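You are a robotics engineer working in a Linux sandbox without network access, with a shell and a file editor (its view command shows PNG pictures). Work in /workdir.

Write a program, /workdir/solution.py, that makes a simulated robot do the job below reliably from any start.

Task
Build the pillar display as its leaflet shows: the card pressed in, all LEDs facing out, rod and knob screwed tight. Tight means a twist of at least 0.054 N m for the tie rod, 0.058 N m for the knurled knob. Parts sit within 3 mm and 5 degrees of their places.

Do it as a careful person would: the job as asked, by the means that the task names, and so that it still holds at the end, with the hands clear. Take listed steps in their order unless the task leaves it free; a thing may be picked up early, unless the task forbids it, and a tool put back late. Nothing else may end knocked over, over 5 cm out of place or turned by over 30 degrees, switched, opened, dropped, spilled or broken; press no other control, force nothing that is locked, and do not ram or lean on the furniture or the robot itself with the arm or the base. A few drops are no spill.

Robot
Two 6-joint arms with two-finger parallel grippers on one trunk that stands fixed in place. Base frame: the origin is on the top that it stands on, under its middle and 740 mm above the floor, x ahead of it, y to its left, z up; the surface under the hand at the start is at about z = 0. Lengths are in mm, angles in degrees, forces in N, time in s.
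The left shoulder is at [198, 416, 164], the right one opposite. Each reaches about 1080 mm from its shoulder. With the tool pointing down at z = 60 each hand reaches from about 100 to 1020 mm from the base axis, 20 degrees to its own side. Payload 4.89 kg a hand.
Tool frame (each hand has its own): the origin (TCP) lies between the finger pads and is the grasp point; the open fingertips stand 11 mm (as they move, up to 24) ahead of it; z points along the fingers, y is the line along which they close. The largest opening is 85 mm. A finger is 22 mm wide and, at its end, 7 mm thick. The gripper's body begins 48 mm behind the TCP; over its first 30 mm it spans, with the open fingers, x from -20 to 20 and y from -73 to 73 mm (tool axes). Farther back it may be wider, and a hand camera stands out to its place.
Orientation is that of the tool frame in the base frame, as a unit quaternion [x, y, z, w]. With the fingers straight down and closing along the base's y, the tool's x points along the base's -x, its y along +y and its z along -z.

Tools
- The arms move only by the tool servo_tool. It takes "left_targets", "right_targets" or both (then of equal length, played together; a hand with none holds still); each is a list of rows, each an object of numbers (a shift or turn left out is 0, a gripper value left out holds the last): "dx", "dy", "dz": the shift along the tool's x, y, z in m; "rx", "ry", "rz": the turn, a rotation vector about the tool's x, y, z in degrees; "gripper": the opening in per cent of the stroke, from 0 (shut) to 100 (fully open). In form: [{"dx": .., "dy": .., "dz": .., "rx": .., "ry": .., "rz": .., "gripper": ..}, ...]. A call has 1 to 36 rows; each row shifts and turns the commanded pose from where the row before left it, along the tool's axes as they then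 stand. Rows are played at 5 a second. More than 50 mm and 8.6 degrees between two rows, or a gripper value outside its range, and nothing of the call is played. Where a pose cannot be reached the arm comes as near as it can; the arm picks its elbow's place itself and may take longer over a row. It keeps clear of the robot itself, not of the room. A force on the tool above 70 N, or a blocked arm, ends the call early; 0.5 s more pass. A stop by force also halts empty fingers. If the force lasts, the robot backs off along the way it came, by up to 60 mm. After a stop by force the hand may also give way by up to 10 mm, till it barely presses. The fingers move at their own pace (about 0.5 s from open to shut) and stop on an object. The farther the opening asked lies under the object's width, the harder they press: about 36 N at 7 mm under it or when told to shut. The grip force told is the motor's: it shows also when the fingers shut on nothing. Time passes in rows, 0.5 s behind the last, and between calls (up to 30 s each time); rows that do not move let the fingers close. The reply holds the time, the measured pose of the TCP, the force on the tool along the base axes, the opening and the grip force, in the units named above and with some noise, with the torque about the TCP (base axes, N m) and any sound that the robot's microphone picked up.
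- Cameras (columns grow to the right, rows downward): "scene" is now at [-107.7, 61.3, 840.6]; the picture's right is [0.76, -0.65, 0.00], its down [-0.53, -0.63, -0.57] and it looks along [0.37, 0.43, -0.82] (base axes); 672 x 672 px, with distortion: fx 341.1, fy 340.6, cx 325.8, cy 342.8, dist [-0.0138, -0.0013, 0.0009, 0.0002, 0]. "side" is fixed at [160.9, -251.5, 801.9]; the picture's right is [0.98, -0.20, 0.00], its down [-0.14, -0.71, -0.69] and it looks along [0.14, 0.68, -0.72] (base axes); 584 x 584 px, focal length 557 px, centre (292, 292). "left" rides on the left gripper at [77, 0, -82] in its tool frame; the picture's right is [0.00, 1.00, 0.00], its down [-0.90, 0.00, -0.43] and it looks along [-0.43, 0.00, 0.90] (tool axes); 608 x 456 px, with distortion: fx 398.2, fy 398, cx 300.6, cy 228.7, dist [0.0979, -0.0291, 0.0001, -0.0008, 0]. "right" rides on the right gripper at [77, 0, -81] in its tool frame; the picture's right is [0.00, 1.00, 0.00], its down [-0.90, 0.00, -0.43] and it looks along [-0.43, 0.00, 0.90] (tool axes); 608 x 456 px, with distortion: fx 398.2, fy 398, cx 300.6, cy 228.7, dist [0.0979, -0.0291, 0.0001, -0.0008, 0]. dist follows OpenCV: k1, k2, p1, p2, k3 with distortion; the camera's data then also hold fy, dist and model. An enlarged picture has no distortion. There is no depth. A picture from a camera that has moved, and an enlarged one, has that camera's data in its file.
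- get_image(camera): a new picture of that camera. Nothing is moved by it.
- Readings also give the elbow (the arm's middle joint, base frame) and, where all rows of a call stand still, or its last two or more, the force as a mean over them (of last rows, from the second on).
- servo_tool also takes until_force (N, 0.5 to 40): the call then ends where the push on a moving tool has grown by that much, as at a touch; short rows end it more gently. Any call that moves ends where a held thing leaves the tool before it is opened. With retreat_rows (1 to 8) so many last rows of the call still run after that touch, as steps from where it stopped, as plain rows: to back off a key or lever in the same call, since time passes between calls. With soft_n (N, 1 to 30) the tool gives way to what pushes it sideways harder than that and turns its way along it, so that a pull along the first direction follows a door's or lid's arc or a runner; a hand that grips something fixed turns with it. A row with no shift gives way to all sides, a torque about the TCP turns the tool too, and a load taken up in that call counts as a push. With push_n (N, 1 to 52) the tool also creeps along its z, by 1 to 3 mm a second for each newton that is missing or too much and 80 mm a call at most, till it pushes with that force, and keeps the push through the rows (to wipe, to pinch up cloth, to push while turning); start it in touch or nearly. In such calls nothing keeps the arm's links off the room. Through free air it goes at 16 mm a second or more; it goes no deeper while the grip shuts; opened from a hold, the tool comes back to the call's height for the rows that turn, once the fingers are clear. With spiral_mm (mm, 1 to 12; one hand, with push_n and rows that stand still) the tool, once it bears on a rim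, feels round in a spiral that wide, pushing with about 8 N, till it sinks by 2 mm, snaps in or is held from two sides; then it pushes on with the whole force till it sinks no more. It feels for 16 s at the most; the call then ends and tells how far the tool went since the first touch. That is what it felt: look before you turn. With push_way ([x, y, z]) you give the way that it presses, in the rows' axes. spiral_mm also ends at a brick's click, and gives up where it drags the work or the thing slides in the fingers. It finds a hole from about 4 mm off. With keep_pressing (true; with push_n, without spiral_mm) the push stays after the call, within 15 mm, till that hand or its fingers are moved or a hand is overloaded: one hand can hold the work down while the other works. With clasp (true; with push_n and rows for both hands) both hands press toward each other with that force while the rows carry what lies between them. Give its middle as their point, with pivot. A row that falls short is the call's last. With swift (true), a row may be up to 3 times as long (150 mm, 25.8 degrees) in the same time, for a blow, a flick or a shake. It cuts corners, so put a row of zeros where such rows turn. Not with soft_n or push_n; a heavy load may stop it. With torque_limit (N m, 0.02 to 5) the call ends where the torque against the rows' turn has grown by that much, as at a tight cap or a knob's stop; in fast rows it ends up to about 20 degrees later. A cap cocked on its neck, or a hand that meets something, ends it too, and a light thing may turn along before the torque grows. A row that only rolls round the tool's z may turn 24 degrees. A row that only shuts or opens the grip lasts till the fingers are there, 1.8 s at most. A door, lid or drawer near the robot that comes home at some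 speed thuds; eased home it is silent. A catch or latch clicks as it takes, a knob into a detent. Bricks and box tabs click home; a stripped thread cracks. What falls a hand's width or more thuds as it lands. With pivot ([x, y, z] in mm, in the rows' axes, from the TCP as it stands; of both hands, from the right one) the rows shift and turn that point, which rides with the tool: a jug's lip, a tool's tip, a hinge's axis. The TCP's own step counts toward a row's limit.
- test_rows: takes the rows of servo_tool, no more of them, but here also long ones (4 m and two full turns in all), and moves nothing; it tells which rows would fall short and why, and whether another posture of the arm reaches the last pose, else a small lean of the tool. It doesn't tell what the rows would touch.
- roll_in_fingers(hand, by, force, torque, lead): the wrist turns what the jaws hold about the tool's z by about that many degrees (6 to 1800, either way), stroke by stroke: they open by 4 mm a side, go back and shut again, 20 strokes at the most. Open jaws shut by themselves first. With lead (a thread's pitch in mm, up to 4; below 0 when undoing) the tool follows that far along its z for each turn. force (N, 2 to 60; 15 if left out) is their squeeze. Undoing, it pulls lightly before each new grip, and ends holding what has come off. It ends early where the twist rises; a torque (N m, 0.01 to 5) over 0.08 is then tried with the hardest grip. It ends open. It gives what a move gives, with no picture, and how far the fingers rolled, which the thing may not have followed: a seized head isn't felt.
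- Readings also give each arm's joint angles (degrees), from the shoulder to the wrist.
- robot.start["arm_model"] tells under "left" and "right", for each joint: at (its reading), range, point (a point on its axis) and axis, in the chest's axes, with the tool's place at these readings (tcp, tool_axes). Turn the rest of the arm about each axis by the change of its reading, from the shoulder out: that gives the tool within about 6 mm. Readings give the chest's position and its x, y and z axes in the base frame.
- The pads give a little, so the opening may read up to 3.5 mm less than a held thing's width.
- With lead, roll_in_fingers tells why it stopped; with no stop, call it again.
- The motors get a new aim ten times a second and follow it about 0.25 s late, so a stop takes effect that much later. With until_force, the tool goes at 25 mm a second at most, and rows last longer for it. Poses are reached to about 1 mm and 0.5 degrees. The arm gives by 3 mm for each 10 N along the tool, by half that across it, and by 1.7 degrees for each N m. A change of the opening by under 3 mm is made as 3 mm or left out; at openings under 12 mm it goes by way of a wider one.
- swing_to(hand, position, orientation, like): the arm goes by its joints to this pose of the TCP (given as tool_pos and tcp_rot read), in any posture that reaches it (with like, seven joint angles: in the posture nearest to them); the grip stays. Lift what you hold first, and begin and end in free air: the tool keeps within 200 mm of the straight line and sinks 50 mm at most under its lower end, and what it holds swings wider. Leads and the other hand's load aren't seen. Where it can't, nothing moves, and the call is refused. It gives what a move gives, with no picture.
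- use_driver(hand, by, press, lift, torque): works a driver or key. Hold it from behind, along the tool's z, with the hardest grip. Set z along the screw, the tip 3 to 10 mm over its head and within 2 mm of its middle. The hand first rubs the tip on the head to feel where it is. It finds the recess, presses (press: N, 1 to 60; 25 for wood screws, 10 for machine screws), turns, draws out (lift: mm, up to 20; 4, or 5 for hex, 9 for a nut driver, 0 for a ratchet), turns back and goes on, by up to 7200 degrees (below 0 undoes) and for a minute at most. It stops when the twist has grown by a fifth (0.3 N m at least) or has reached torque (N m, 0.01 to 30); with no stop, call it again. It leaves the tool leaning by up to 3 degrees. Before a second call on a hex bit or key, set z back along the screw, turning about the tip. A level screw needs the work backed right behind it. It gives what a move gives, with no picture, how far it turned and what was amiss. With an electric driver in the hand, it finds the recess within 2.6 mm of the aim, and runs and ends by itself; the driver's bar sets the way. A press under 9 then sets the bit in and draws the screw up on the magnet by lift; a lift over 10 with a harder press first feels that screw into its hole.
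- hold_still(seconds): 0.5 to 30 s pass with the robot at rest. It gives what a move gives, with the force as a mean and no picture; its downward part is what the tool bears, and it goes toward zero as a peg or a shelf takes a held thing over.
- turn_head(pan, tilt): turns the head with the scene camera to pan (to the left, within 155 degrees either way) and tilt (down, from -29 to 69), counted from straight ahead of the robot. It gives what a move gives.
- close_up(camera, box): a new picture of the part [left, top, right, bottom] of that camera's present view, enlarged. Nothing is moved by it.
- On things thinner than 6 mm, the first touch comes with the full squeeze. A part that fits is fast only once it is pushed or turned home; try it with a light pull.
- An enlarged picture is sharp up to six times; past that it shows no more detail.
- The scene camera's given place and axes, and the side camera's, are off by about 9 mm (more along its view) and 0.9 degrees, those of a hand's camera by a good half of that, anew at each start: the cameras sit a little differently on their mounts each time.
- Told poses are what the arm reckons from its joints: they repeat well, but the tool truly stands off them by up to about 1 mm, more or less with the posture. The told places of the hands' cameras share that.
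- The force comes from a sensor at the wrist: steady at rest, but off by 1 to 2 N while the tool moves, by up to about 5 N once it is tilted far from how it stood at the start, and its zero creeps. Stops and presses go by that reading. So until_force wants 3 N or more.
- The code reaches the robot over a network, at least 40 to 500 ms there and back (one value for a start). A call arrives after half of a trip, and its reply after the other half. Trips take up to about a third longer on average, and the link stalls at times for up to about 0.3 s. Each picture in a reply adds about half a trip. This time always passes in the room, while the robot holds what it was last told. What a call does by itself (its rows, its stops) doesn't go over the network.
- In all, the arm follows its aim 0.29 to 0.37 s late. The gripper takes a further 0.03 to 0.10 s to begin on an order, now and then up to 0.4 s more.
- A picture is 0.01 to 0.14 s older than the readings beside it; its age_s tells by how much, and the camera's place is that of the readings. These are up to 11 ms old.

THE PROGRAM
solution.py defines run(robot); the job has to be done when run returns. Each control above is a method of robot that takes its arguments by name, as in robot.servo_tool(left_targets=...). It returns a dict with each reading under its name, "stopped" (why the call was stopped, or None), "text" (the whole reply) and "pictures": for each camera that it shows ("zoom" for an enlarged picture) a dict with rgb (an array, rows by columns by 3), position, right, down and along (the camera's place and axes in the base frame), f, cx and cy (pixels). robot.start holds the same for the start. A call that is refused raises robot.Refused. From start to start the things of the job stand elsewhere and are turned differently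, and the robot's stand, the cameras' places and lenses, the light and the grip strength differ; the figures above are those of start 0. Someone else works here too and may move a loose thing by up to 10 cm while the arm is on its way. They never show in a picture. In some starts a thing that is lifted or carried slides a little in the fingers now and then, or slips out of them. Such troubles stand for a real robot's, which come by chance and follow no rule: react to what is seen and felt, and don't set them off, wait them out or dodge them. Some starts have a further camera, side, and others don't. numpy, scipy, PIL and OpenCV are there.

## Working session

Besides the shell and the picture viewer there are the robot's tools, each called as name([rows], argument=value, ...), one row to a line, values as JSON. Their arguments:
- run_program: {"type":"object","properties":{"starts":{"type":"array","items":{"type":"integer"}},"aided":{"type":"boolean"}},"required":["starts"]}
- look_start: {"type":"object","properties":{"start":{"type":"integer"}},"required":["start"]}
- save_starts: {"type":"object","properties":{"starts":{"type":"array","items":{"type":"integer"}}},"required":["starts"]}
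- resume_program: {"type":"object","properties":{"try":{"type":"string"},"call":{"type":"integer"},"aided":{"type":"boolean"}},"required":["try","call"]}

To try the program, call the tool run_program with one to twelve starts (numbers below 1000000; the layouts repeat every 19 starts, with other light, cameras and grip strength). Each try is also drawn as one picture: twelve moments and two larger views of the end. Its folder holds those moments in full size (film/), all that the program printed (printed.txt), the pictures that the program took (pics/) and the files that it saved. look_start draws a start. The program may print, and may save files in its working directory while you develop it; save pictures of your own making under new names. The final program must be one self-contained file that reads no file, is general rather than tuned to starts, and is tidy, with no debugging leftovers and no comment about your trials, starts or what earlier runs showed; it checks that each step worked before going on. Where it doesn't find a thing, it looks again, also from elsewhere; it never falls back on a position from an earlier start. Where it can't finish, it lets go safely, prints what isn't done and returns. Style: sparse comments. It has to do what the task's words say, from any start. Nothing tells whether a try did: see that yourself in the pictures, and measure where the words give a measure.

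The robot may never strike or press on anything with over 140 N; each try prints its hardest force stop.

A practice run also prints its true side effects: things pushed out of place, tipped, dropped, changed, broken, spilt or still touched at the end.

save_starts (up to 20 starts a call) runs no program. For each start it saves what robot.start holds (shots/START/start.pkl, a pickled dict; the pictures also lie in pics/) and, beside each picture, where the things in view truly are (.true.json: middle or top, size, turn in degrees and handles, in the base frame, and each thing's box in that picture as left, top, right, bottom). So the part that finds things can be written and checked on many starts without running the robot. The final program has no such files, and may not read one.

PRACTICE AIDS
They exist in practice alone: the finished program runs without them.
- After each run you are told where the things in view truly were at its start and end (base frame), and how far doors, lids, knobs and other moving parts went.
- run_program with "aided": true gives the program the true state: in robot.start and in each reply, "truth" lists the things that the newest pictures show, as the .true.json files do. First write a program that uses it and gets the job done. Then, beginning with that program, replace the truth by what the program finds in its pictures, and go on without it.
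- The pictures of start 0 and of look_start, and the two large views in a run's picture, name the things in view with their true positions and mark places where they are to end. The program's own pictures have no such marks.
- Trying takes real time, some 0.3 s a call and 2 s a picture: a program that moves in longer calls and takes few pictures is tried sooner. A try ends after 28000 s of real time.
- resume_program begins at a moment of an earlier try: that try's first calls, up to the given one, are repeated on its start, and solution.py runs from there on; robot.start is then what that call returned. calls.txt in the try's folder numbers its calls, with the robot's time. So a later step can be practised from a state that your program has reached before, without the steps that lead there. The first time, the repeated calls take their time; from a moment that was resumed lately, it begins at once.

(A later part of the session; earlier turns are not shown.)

```bash
cd /workdir && cat src/h_job.py
```

```text
# ---------------------------------------------------------------- the job

TIGHT = 0.08  # N m
NAMES = {'card': 'card', 'rod': 'tie rod', 'post': 'corner post', 'module': 'LED module', 'cap': 'cap', 'knob': 'knob'}


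class Slid(Trouble):
    """The held part has slid so far that it has to be taken anew."""


def hops(kind):
    """Offsets to try in turn when a part does not go in."""
    if kind == 'module':
        return [(x, y) for y in (0, 2.5, -2.5) for x in (0, 1.6, -1.6, 3.2, -3.2)]
    rings = [(r * math.cos(a), r * math.sin(a)) for r, n in ((1.8, 6), (3.6, 10))
             for a in np.arange(n) * 2 * math.pi / n]
    return [(0, 0)] + rings


class Job:
    def __init__(self, robot):
        self.rig = Rig(robot)
        self.world = self.rig.world
        self.planner = Planner(self.world)
        self.sight = Sight(self.rig, self.planner)
        self.base, self.rack = self.sight.kit['base'], self.sight.kit['rack']
        self.todo = list(ORDER)
        self.rack_moved = np.zeros(2)

    def clearance(self, part, grasp):
        """How far the hand rises along a part to have its fingers well over it."""
        return part.shape.height - apply(grasp.G, (0, 0, PAD))[2] + 40

    def seize(self, option):
        """Looks at a part and shuts the fingers on it."""
        part, arm, grasp = option.part, option.arm, option.grasp
        over = shift(z=self.clearance(part, grasp)) @ grasp.G
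        self.sight.calibrate(arm)
        self.rig.grip(arm, 85)
        self.sight.look([arm], part.parent or part, part.T @ grasp.G)
        self.rig.grip(arm, grasp.width + SPARE)
        self.rig.travel(arm, part.T @ over)
        self.sight.pinpoint(arm, part)
        self.rig.move(arm, [part.T @ over, part.T @ shift(z=-24) @ over], 15)
        blocked = self.rig.feel(arm, part.T @ grasp.G)
        if not blocked:
            self.rig.grip(arm, 0)
        note('seize', part.kind, blocked, arm.opening, untwist(inv(arm.T) @ part.T @ grasp.G), self.rig.force(arm))  # DBG
        if blocked or abs(arm.opening - grasp.width) > 2.5:
            self.rig.grip(arm, grasp.width + SPARE)
            self.rig.move(arm, part.T @ over, 15)
            raise Trouble(f'the fingers missed the {part.kind}')

    def take(self, option):
        part, arm, grasp = option.part, option.arm, option.grasp
        self.seize(option)
        if part.parent is self.rack and len(self.world.on(self.rack)) == 1 and norm(self.rack_moved) > 20:
            self.slide(option, self.rack, -self.rack_moved)
        pad, depth = shift(z=PAD), stroke_of(part, part.parent)
        off = untwist(inv(arm.T @ pad) @ part.T @ grasp.G @ pad) * (1, 0, 1, 0, 1, 0)
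        lifted = part.T @ shift(z=depth + HOVER) @ grasp.G
        part.home = part.parent, part.local
        part.attach(arm, arm.T @ pad @ twist(off) @ inv(grasp.G @ pad))
        arm.held, part.gripped = part, arm.opening
        self.rig.move(arm, lifted, 10)

    def slide(self, option, thing, offset):
        """Drags a thing by what is in the fingers, easing its weight so that it does not jam."""
        arm, before = option.arm, option.arm.T
        start = raised(arm.aim, 3)
        self.rig.move(arm, start, pressing=True)
        self.rig.feel(arm, shift(*offset * (1 + 3 / norm(offset))) @ start, 35)
        self.rig.move(arm, shift(*(arm.T - before)[:2, 3]) @ before)
        moved = (arm.T - before)[:2, 3]
        note('slide', thing.kind, offset, moved)  # DBG
        thing.local = shift(*moved) @ thing.local
        if thing is self.rack:
            self.rack_moved = self.rack_moved + moved

    def let_go(self, option):
        arm = option.arm
        self.rig.grip(arm, option.grasp.width + LOOSE)
        self.rig.move(arm, raised(arm.aim, self.clearance(option.part, option.grasp)), 15)

    def make_room(self):
        """Slides the rack and the base away from a shoulder where they stand too near it."""
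        for _ in range(3):
            offsets = self.planner.make_room(self.base, self.rack, self.todo)
            note('room', *offsets)  # DBG
            if not np.any(offsets):
                return
            for thing, offset in zip((self.rack, self.base), offsets):
                option = self.planner.drag(thing, offset) if offset.any() else None
                if option:
                    self.seize(option)
                    self.slide(option, thing, offset)
                    self.let_go(option)
                    self.sight.look([option.arm], thing, option.arm.T)

    def prepare(self):
        main = min(self.world.arms, key=lambda arm: norm(arm.foot - self.base.T[:3, 3]))
        self.sight.calibrate(main)
        for kind in ('rack', 'holder'):
            self.sight.look(self.world.arms, self.sight.kit[kind])
        self.sight.fence()
        self.make_room()

    def choose(self, kind):
        option = self.planner.next_move(kind, self.base)
        if option is None and kind in self.sight.kit:
            part = self.sight.kit[kind]
            option = self.planner.relay(part, self.base, self.sight.free_spots(part))
        if option is None:
            self.make_room()
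            raise Trouble(f'no arm can bring the {kind} to the base')
        note('choose', kind, option.arm.name, f'{option.cost:.1f}', np.round(option.seat[:3, 3]))  # DBG
        return option

    def height(self, option):
        """How far the part is above its seat."""
        return option.part.T[2, 3] - option.target[2, 3]

    def check_grasp(self, option):
        self.sight.in_hand(option.arm)
        slid = (inv(option.part.local) - option.grasp.G)[2, 3]
        if option.parent is self.base and slid > (7 if option.part.shape.height < 100 else 14):
            raise Slid(f'the {option.part.kind} slid {slid:.0f} mm in the fingers')

    def aim(self, option):
        """Measures the seat and the held part from beside the seat, then goes over it."""
        part, arm = option.part, option.arm

        def over(height):
            return raised(option.target @ inv(part.local), option.stroke + HOVER + height)
        x, y = over(0)[:3, 0] * (1, 1, 0), over(0)[:3, 1]
        poses = [((abs(a) + abs(b) + h) / 30, shift(*(a * x / norm(x) + b * y)) @ over(h))
                 for a in (0, -40) for b in (22, -22, 50, -50) for h in (5, 35)]
        self.sight.look([arm], option.parent, over(0), poses)
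        self.check_grasp(option)
        self.rig.travel(arm, over(0))

    def insert(self, option):
        """Lowers the held part into its seat, feeling for it."""
        part, arm = option.part, option.arm
        height = option.stroke + 2
        for hop in hops(part.kind):
            goal = option.target @ shift(*hop) @ inv(part.local)
            self.rig.feel(arm, raised(goal, height + 3))
            note('over', part.kind, hop, untwist(inv(option.target @ shift(*hop)) @ part.T))  # DBG
            touched = self.rig.feel(arm, raised(goal, -6), 6, 3.5, 8)
            note('touch', part.kind, touched, untwist(inv(option.target) @ part.T), self.rig.force(arm))  # DBG
            if not touched:
                break
            height = self.height(option)
            if self.holds(option):
                return
            self.rig.move(arm, raised(arm.aim, 3))
        self.rig.move(arm, raised(arm.aim, option.stroke + HOVER - self.height(option)), 10)
        raise Trouble(f'the {part.kind} does not go in')

    def holds(self, option):
        """Finishes what the first touch began, and tells whether the part may be let go."""
        kind, height = option.part.kind, self.height(option)
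        if option.parent is self.base and kind == 'card':
            return self.press_card(option)
        if option.parent is self.base and kind in ('rod', 'knob'):
            return self.start_thread(option)
        return height < 4

    def press_card(self, option):
        """Presses until the slot snaps; hard only if the card is down in the slot's mouth."""
        arm = option.arm
        for force in (15, 25, 38) if self.height(option) < 5.5 else (15,):
            self.rig.move(arm, raised(arm.aim, -force * 0.3 - 7), 2, until_force=force)
            note('card', force, f'{self.height(option):.1f}', self.rig.reply.get('heard'), self.rig.force(arm))  # DBG
            if 'heard' in self.rig.reply or self.height(option) < 1.5 and self.resists(arm, arm.aim):
                self.rig.feel(arm, raised(arm.aim, -8), 10, 2)
                note('card', f'{self.height(option):.1f}', self.rig.force(arm))  # DBG
                return True
        return False

    def resists(self, arm, T):
        """Whether the held part resists a light pull from the tool pose T."""
        self.rig.move(arm, T, pressing=True)
        rest = self.rig.force(arm)[2]
        self.rig.move(arm, raised(T, 2), pressing=True)
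        note('pull', rest, rest - self.rig.force(arm)[2])  # DBG
        return rest - self.rig.force(arm)[2] > 1.5

    def start_thread(self, option):
        """Gives the part half a turn and tries with a light pull whether the thread has taken."""
        arm, axis, start = option.arm, option.target, raised(option.arm.aim, -1)
        poses = [axis @ turn(z=-a) @ inv(axis) @ start for a in range(0, 151, 15)]
        self.rig.move(arm, poses, pressing=True)
        note('turned', f'{self.height(option):.1f}', self.rig.force(arm))  # DBG
        taken = self.resists(arm, raised(poses[-1], 1))
        self.rig.move(arm, raised(poses[-1], 0.8) if taken else [raised(T, 3) for T in poses[::-1]])
        return taken

    def tighten(self, option):
        """Turns a part whose thread has taken until the twist stops it twice running."""
        arm, stops, turned = option.arm, 0, 0.0
        self.rig.grip(arm, option.grasp.width + LOOSE)
        centre = apply(option.target @ option.grasp.G, (0, 0, option.stroke * -0.6))
        centred = np.r_[arm.config(shift(*centre) @ DOWN)[:5], arm.config(arm.T)[5]]
        self.rig.move(arm, curve(arm, [arm.config(arm.aim), centred]))
        while stops < 2 and turned < 4000:
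            reply = self.rig.read(self.rig.robot.roll_in_fingers(hand=arm.name, by=900, lead=1.0, torque=TIGHT))
            arm.aim, rolled = arm.T, abs(float(reply.get('fingers rolled', 900)))
            note('roll', reply['stopped'], rolled, arm.T[:3, 3], reply.get('heard'), arm.config(arm.T)[5])  # DBG
            stops = 0 if not reply['stopped'] else stops + 1 if rolled < 45 else 1
            turned += max(rolled, 45)
        return stops == 2

    def place(self, option):
        part, arm = option.part, option.arm
        if option.parent is None:
            self.rig.travel(arm, raised(option.target @ inv(part.local), HOVER))
            self.rig.feel(arm, raised(option.target @ inv(part.local), -6), 4, 3, 8)
        else:
            self.aim(option)
            self.insert(option)
        arm.held = None
        part.attach(option.parent, option.target)
        if option.parent is self.base and part.kind in ('rod', 'knob') and not self.tighten(option):
            print(f'The {NAMES[part.kind]} does not get tight.')
        self.let_go(option)
        if option.parent is self.base:
            self.todo.pop(0)
            self.sight.seated(arm, part)

    def deliver(self, option):
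        """Places the held part; after a failure it tries afresh, and in the end puts the part back."""
        part, arm, grasp = option.part, option.arm, option.grasp
        for attempt in range(7):
            try:
                if attempt == 0:
                    self.check_grasp(option)
                return self.place(option)
            except Trouble as trouble:
                if arm.held is None or isinstance(trouble, Dropped):
                    raise
                print(f'Trying again: {trouble}.')
                note('trouble', trouble)  # DBG
                onward = attempt < 2 and option.parent is self.base and not isinstance(trouble, Slid)
            onward = onward and self.planner.seating(part, arm, grasp, *self.planner.open_seats(part, self.base))
            option = onward or Option(0, part, arm, grasp, *part.home)
        raise Trouble(f'the {part.kind} cannot be set down')

    def step(self):
        option = self.choose(self.todo[0])
        try:
            self.take(option)
            self.deliver(option)
        except Dropped:
            part, arm = option.part, option.arm
            note('dropped', part.kind, part.T[:3, 3])  # DBG
            arm.held, (part.parent, part.local) = None, part.home
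            self.rig.move(arm, raised(arm.aim, 40), 15)
            raise

    def loosen(self):
        """Opens fingers that were left shut."""
        for arm in self.world.arms:
            if arm.shut and arm.held is None:
                self.rig.grip(arm, arm.opening + LOOSE)

    def persist(self, action, attempts=6):
        for attempt in range(attempts):
            try:
                return action()
            except Trouble as trouble:
                if attempt == attempts - 1 or any(arm.held for arm in self.world.arms):
                    raise
                print(f'Trying again: {trouble}.')
                note('trouble', trouble)  # DBG
                self.loosen()

    def run(self):
        self.sight.survey()
        self.persist(self.prepare)
        while self.todo:
            self.persist(self.step)


def run(robot):
    job = Job(robot)
    start_notes(job)  # DBG
    try:
        job.run()
        print('The pillar display is built.')
    except Trouble as trouble:
        print(f'Stopped: {trouble}. Not done:', ', '.join(NAMES[kind] for kind in job.todo))
```

```bash
cd /workdir && cat src/d_view.py src/e_find.py
```

```text
# ---------------------------------------------------------------- pictures

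MOUNT = shift(76.85, 0, -81.6) @ turn(y=-25.4) @ turn(z=90)
HAND_FOCAL, HAND_CENTRE, HAND_SIZE = 398.0, np.array([300.6, 228.7]), np.array([608.0, 456.0])


class View:
    """An undistorted picture with the pose of its camera, and the boxes and balls of the robot that hide things."""

    def __init__(self, rgb, f, centre, told, arm=None, screens=(), balls=np.zeros((0, 4))):
        self.rgb, self.f, self.centre, self.told = np.asarray(rgb, np.float32), f, np.array(centre), told
        self.arm, self.screens, self.balls = arm, list(screens), balls

    @property
    def T(self):
        return self.told if self.arm is None else self.told @ self.arm.eye

    def pixels(self, points):
        """The pixels of points given in the camera's frame."""
        return points[..., :2] / np.maximum(points[..., 2:], 1) * self.f + self.centre

    def project(self, points):
        return self.pixels(apply(inv(self.T), points))

    def inside(self, uv, margin=3):
        return ((uv >= margin) & (uv < np.array(self.rgb.shape[1::-1]) - 1 - margin)).all(-1)

    def visible(self, points, screens):
        """Which points are in the picture and not hidden by the boxes."""
        eye, seen = self.T[:3, 3], self.inside(self.project(points), 5)
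        rays, centres = (points - eye) / norm(points - eye)[:, None], self.balls[:, :3] - eye
        along = np.clip(rays @ centres.T, 0, norm(points - eye)[:, None])
        seen &= (norm(rays[:, None] * along[..., None] - centres) > self.balls[:, 3]).all(1)
        for T, boxes in screens + self.screens:
            p, e = apply(inv(T), points), apply(inv(T), eye)
            ray = (e - p) / norm(e - p)[:, None] + 1e-9
            a, b = ((boxes[:, None, 0] + 0.35 - p) / ray), ((boxes[:, None, 1] - 0.35 - p) / ray)
            enter, leave = np.minimum(a, b).max(-1), np.maximum(a, b).min(-1)
            seen &= ~((enter < leave) & (leave > 0) & (enter < norm(e - p))).any(0)
        return seen

    def sample(self, image, uv):
        uv = np.asarray(uv, np.float32)
        grid = uv.reshape(len(uv), -1, 2)
        values = cv2.remap(image, grid[..., 0], grid[..., 1], cv2.INTER_LINEAR)
        return values.reshape(uv.shape[:-1] + image.shape[2:])

    def colour(self, points):
        return self.sample(cv2.GaussianBlur(self.rgb, (0, 0), 1.0), self.project(points)) + 4


def edges_of(thing, eye):
    """A thing's edges in its own frame, with the outlines of its round pieces as seen from eye."""
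    edges = list(thing.shape.edges)
    e = apply(inv(thing.T), eye)
    bearing, distance = math.atan2(e[1], e[0]), max(math.hypot(e[0], e[1]), 1e-6)
    for r, foot, top in thing.shape.rounds:
        half = math.acos(min(r / distance, 1))
        for z in (foot, top):
            facing = (e[2] > top) if z == top else (e[2] < foot)
            span = math.pi if facing else half
            angles = bearing + np.linspace(-span, span, 13 if facing else 7)
            rim = np.c_[r * np.cos(angles), r * np.sin(angles), np.full(len(angles), z)]
            edges += list(np.stack([rim[:-1], rim[1:]], 1)) if span > 0.1 else []
        for a in (bearing - half, bearing + half) if half > 0.1 else ():
            edges.append([(r * math.cos(a), r * math.sin(a), z) for z in (foot, top)])
    return np.array(edges, float).reshape(-1, 2, 3)


class Match:
    """Lays the edges of some things, moved together about a frame, over those in a picture.

    With along, only the edges that run that way are used.
    """

    def __init__(self, view, things, frame, others=(), along=None):
        self.view, self.things, self.frame = view, things, frame
        self.x = np.zeros(6)
        points, tangents, owners = [], [], []
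        for k, thing in enumerate(things):
            edges = apply(thing.T, edges_of(thing, view.T[:3, 3]))
            lengths = norm(np.diff(view.project(edges), axis=1)[:, 0])
            for (a, b), length in zip(edges, lengths):
                count = min(int(1.1 * math.sqrt(max(length - 2, 0))), 30)
                points += [a + (b - a) * (i + 0.75) / (count + 0.5) for i in range(count)]
                tangents += [(b - a) / norm(b - a)] * count
                owners += [k] * count
        points, tangents = np.reshape(points, (-1, 3)), np.reshape(tangents, (-1, 3))
        screens = [(t.T, t.shape.screens) for t in things] + [(t.T, t.shape.boxes + [[-1.5], [1.5]]) for t in others]
        seen = view.visible(points, screens)
        if along is not None:
            seen &= np.abs(tangents @ along) > 0.7
        self.owners = np.array(owners, int)[seen]
        self.points = apply(inv(frame), points[seen])
        self.tangents = tangents[seen] @ frame[:3, :3]
        self.fits = np.zeros(len(self.points), bool)
        self.scale = view.f / np.median(norm(points - view.T[:3, 3])) if len(points) else 1.0

    @property
    def T(self):
        return self.frame @ twist(self.x)

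    @property
    def change(self):
        """The motion, in the base frame, that takes the things to where they were seen."""
        return self.T @ inv(self.frame)

    def pixels(self, x, points=None):
        return self.view.project(apply(self.frame @ twist(x), self.points if points is None else points))

    def normals(self):
        t = self.pixels(self.x, self.points + 0.1 * self.tangents) - self.pixels(self.x)
        return t[:, ::-1] * (-1, 1) / np.maximum(norm(t), 1e-9)[:, None]

    def search(self, reach, step=1.2):
        """Tries every twist within reach, on a grid that moves the edges by step at a time."""
        if len(self.points) < 5:
            return self
        grid, moves, uv = [], [], self.pixels(self.x)
        step = max(step * self.scale, 1.5)
        for axis in np.nonzero(reach)[0]:
            moves.append(self.pixels(self.x + np.eye(6)[axis]) - uv)
            count = min(math.ceil(reach[axis] * np.percentile(norm(moves[-1]), 80) / step), 14)
            grid.append(np.linspace(-reach[axis], reach[axis], 2 * count + 1))
        grid = np.array(list(itertools.product(*grid)))
        image = cv2.GaussianBlur(np.log(self.view.rgb + 15), (0, 0), 0.5 * step)
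        gx, gy = (cv2.Sobel(image, cv2.CV_32F, *d) * step / 8 for d in ((1, 0), (0, 1)))
        tensor = np.stack([(gx * gx).sum(2), 2 * (gx * gy).sum(2), (gy * gy).sum(2)], -1)
        pick = slice(None, None, len(uv) // 250 + 1)
        n = self.normals()[pick]
        found = self.view.sample(tensor, uv[pick] + np.einsum('ga,anj->gnj', grid, np.array(moves)[:, pick]))
        across = np.sqrt(np.maximum((found * np.c_[n[:, 0] ** 2, n.prod(1), n[:, 1] ** 2]).sum(-1), 0))
        along = np.sqrt(np.maximum(found[..., 0] + found[..., 2] - across ** 2, 0))
        score = (across / (across + 2 * along + 0.08)).mean(1)
        score *= 1 - 0.04 * ((grid / np.abs(grid).max(0)) ** 2).sum(1)
        self.x[np.nonzero(reach)[0]] += grid[score.argmax()]
        return self

    def find_edges(self, reach):
        """For each point, the best edge across it within reach (pixels)."""
        uv, n = self.pixels(self.x), self.normals()
        across, along = np.arange(-math.ceil(reach) - 1.5, math.ceil(reach) + 1.6, 0.5), np.arange(-2, 3)
        grid = uv[:, None, None] + n[:, None, None] * across[:, None, None] \
            + (n[:, ::-1] * (1, -1))[:, None, None] * along[:, None]
        profile = self.view.sample(cv2.GaussianBlur(self.view.rgb, (0, 0), 0.8), grid).mean(2)
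        slope = norm(profile[:, 3:] - profile[:, :-3]) / 1.5
        across = (across[3:] + across[:-3])[1:-1] / 2
        middle = slope[:, 1:-1]
        peaks = (middle >= slope[:, :-2]) & (middle > slope[:, 2:]) & (middle > 1.8)
        score = peaks * middle * np.exp(-0.5 * (across / (0.7 * reach)) ** 2)
        k, rows = score.argmax(1), np.arange(len(uv))
        a, b, c = slope[rows, k], slope[rows, k + 1], slope[rows, k + 2]
        self.targets = uv + n * (across[k] + 0.25 * np.clip((a - c) / (a - 2 * b + c - 1e-9), -1, 1))[:, None]
        self.across, self.found = n, (score.max(1) > 0) & self.view.inside(uv, 4)

    def errors(self, uv):
        return ((uv - self.targets) * self.across).sum(1)

    def refine(self, sigma, reaches=(1.8, 1.0, 0.6)):
        """Least squares over the twist; sigma is how far each of its parts is thought to be off."""
        if len(self.points) < 5:
            return self
        sigma = np.array(sigma, float)
        free = np.eye(6)[sigma > 0]
        for reach in np.maximum(np.array(reaches) * self.scale, np.linspace(3, 1.5, len(reaches))):
            self.find_edges(reach)
            noise = reach / 4

            def residuals(v):
                e = self.errors(self.pixels(v @ free))[self.found] / noise
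                return np.r_[np.sign(e) * np.sqrt(np.log1p(e ** 2) / 3), v / sigma[sigma > 0]]
            if len(free):
                self.x = least_squares(residuals, free @ self.x, method='lm').x @ free
        self.fits = self.found & (np.abs(self.errors(self.pixels(self.x))) < max(0.8, 0.3 * self.scale))
        return self

    def support(self, thing=None):
        """The share of the visible edge that the picture bears out."""
        fits = self.fits if thing is None else self.fits[self.owners == self.things.index(thing)]
        return fits.sum() / (len(fits) + 4)


# ---------------------------------------------------------------- finding things on the table

CELL = 2.5
SURE = {'base': 0.7, 'holder': 0.6, 'rack': 0.45, 'cap': 0.65, 'knob': 0.75}  # the score of a plain find
# The height of a thing's top, its half sizes, its colour, and the turns that have to be told apart.
TOPS = {'base': (34, 65, 65, 'dark', (0, 90, 180, 270)), 'holder': (28, 80, 55, 'light', (0, 180)),
        'rack': (28, 50, 105, 'light', (0, 180)), 'cap': (12, 49.5, 49.5, 'red', (0,)), 'knob': (17, 14, 14, 'dark', (0,))}


def ramp(value, low, high):
    return np.clip((value - low) / (high - low), 0, 1)


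def colours(view):
    """How far each pixel is the teal mat, or something dark, light or red that stands on it."""
    if not hasattr(view, 'classes'):
        r, g, b = np.log(cv2.GaussianBlur(view.rgb, (0, 0), 0.9) + 4).transpose(2, 0, 1)
        warm, blue = r - g, b - g
        teal = (warm < -0.22) & (np.abs(blue + 0.03) < 0.13)
        warm, blue = (c - (np.median(c[teal]) if teal.mean() > 0.02 else d) for c, d in ((warm, -0.35), (blue, 0)))
        mat = (1 - ramp(warm, 0.1, 0.24)) * (1 - ramp(np.abs(blue), 0.09, 0.18)) * ramp(warm, -0.5, -0.3)
        sums = cv2.resize(np.dstack([mat * g, mat]), None, fx=0.125, fy=0.125, interpolation=cv2.INTER_AREA)
        sums = cv2.resize(cv2.GaussianBlur(sums, (0, 0), 5) + 1e-3 * sums.mean((0, 1)), g.shape[::-1])
        bright = g - sums[..., 0] / (sums[..., 1] + 1e-9)
        red = ramp(warm, 0.65, 0.95)
        grey = (1 - mat) * (1 - red) * ramp(warm, 0, 0.15)
        view.classes = {'mat': mat, 'red': red, 'dark': grey * ramp(bright, 0, -0.25),
                        'light': grey * ramp(bright, -0.3, -0.05)}
    return view.classes


class Plan:
    """A picture redrawn as seen from above, true for what lies at height z."""

    def __init__(self, view, z, region, cell=CELL):
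        xs, ys = (np.arange(low, high, cell) for low, high in region)
        self.points = np.stack(np.broadcast_arrays(xs[None], ys[:, None], float(z)), -1)
        self.view, self.uv, self.cell = view, view.project(self.points), cell
        self.valid = view.inside(self.uv, 1)

    def __getitem__(self, colour):
        return self.view.sample(colours(self.view)[colour].astype(np.float32), self.uv)

    def mean(self, image, hx, hy, yaw, inner, outer):
        """The mean, about each cell, over the band between two distances from a turned rectangle."""
        reach = math.ceil((math.hypot(hx, hy) + outer) / self.cell)
        x, y = np.meshgrid(*[np.arange(-reach, reach + 1) * self.cell] * 2)
        c, s = math.cos(math.radians(yaw or 0)), math.sin(math.radians(yaw or 0))
        d = np.hypot(x, y) - hx if yaw is None else np.maximum(np.abs(c * x + s * y) - hx, np.abs(c * y - s * x) - hy)
        band = ramp(d - inner, -self.cell / 2, self.cell / 2) * ramp(outer - d, -self.cell / 2, self.cell / 2)
        return cv2.filter2D(image, -1, band / band.sum(), borderType=cv2.BORDER_CONSTANT)

    def peaks(self, scores, yaws, count, apart):
        best, which = np.max(scores, 0), np.argmax(scores, 0)
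        for _ in range(count):
            k = np.unravel_index(best.argmax(), best.shape)
            yield float(best[k]), flat(*self.points[k][:2], yaws[which[k]] or 0)
            best = np.where(norm(self.points - self.points[k]) < apart, -1, best)


def detect(view, thing, riders, region):
    """Places at which the picture may show a thing that stands on the table, as (score, pose)."""
    z, hx, hy, colour, _ = TOPS[thing.kind]
    plan = Plan(view, z, region)
    if not plan.valid.any():
        return []
    own, mat, kind = plan[colour], plan['mat'], thing.kind
    filled = (1 - mat) * plan.valid
    if kind == 'knob':
        yaws = [None]
        scores = [plan.mean(own, hx, hy, None, -20, -2) * plan.mean(mat, hx, hy, None, 7, 16)]
    else:
        yaws = range(0, 90 if hx == hy else 180, 4)
        ring = mat if kind != 'base' else (1 - own) * plan.valid
        scores = [(plan.mean(0.6 * own + 0.4 * filled, hx, hy, a, -20, -1) + plan.mean(ring, hx, hy, a, 1, 10) - 1)
                  * np.sqrt(np.abs(plan.mean(own, hx, hy, a, -200, 0))) for a in yaws]
    found = [(score, *orient(view, thing, riders, T)) for score, T in plan.peaks(scores, yaws, 3, hx) if score > 0.15]
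    return [(math.sqrt(score * support) / SURE[kind], T) for score, support, T in found]


def orient(view, thing, riders, T, reach=7.0):
    """Fits a thing near T, turned each way that its outline allows; gives the best (support, pose)."""
    kept, found, turning = thing.local, [], thing.kind != 'knob'
    for a in TOPS[thing.kind][4]:
        thing.local = T @ turn(z=a)
        match = Match(view, [thing] + riders, thing.local).search((reach, reach, 0, 0, 0, 0.6 * reach * turning))
        match.refine((8, 8, 6 * turning, 0, 0, 5 * turning))
        thing.local = level(match.T)
        facing = 0.5 * np.clip(greenness(view, riders), -0.1, 0.1) if thing.kind == 'rack' and riders else 0
        found.append((max(match.support() + facing, 0) * likeness(view, thing, riders), thing.local))
        note('orient', thing.kind, a, f'{match.support():.2f} {facing:.2f} {found[-1][0]:.2f}') if reach < 5 else 0  # DBG
    thing.local = kept
    return max(found, key=lambda f: f[0])


def level(T):
    return flat(T[0, 3], T[1, 3], yaw_of(T))


def greenness(view, modules):
    """How much greener the modules' top edges are at the back than at the LEDs; below zero if they face the other way."""
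    sides = [np.concatenate([apply(m.T, [(x, y, 119.5) for x in range(-20, 21, 4)]) for m in modules]) for y in (3.5, -4)]
    seen = view.visible(sides[0], []) & view.visible(sides[1], [])
    back, front = (np.log(view.colour(points)) @ (-0.5, 1, -0.5) for points in sides)
    return float(np.median((back - front)[seen])) if seen.any() else 0.0


def tint(view, part, screens=()):
    """How far the card shows blue, or the rod brass, where it should be, from 0 to 1; None if it is hidden."""
    sign, points = 1, [(x, 0, z) for x in (-17, 17) for z in range(28, 58, 4)] + [(x, 0, 56) for x in range(-15, 16, 5)]
    if part.kind == 'rod':
        sign, points = -1, [(0, 0, z) for z in range(30, 120, 6)]
    points = apply(part.T, points)
    points = points[view.visible(points, list(screens))]
    if len(points) > 3:
        return ramp(np.percentile(np.log(view.colour(points)) @ (0, -sign, sign), 70), 0.14, 0.3)


def likeness(view, thing, riders):
    """Whether the marks that tell a thing's kind and its front are where they should be, from 0 to 1."""
    def screens(but=None):
        return [(t.T, t.shape.screens) for t in [thing] + riders if t is not but]

    def brightness(things, points):
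        points = np.concatenate([apply(t.T, points) for t in things] or [np.zeros((0, 3))])
        points = points[view.visible(points, screens())]
        return np.median(np.log(view.colour(points))) if len(points) > 2 else None
    if thing.kind == 'holder':
        tints = [tint(view, t, screens(t)) for t in riders if t.kind != 'post']
        return 0.4 + 0.6 * np.mean([0.5 if t is None else t for t in tints] or [1])
    if thing.kind == 'base':
        marks = brightness([thing], [(x, y, 42) for x in range(-18, 19, 4) for y in (13.5, 20.5)])
        ground = brightness([thing], [(x, y, 34) for x in (-55, -20, 20, 55) for y in (-55, -20, 55)])
    elif thing.kind == 'rack':
        marks = brightness([thing], [(x, y, 28) for x in (-42, 42) for y in range(-95, 96, 10)])
        ground = brightness(riders, [(x, -4, 120) for x in range(-25, 26, 5)])
    else:
        return 1.0
    return 0.8 if marks is None or ground is None else 0.3 + 0.7 * ramp(marks - ground, 0.05, 0.3)


def table_ends(views):
    """The far, left and right ends of the mat."""
    region = ((-100, 1300), (-1800, 1800))
    plans = [Plan(v, 0, region, 10) for v in views]
    mat = np.max([cv2.erode((p['mat'] > 0.6).astype(np.uint8), np.ones((3, 3))) for p in plans], 0)
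    count, labels, stats, _ = cv2.connectedComponentsWithStats(mat)
    large = np.isin(labels, [k for k in range(1, count) if stats[k, cv2.CC_STAT_AREA] > 150])
    x, y = plans[0].points[large][:, :2].T
    return np.percentile(x, 99.7) + 10, np.percentile(y, 99.8) + 10, np.percentile(y, 0.2) - 10


def bare_mat(views, region, cell=5):
    """A plan of the table, with where any of the views shows the mat and where something light."""
    plans = [Plan(v, 0, region, cell) for v in views]
    doubts = [np.ones((1 + 2 * round(25 / cell) * (v.arm is None),) * 2) for v in views]
    mat = np.max([cv2.erode(p['mat'], doubt) for p, doubt in zip(plans, doubts)], 0)
    return plans[0], mat, np.max([p['light'] for p in plans], 0)


def find_leaflet(views, things, region):
    """The middle of the leaflet's front edge, with x pointing to its back; None if it is not seen."""
    plan, mat, light = bare_mat(views, region)
    for thing in things:
        mat[box_distances(plan.points, thing.T, thing.shape.boxes) < 8] = 1
    paper, yaws, scores = (0.4 + 0.6 * light) * (1 - mat), range(-16, 17, 2), []
    for yaw in yaws:
        def mean(image, x, y, hx, hy):
            offset = apply(turn(z=yaw), (x, y, 0))[:2] / plan.cell
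            return cv2.warpAffine(plan.mean(image, hx, hy, yaw, -200, 0), np.c_[np.eye(2), -offset], image.shape[::-1])
        scores.append(mean(paper, 20, 0, 20, 210) + mean(paper, 80, 0, 40, 210) + mean(mat, -15, 0, 15, 210)
                      + 0.25 * (mean(mat, 15, 230, 15, 20) + mean(mat, 15, -230, 15, 20)))
    score, T = next(plan.peaks(scores, yaws, 1, 0))
    return T if score > 1.8 else None
```

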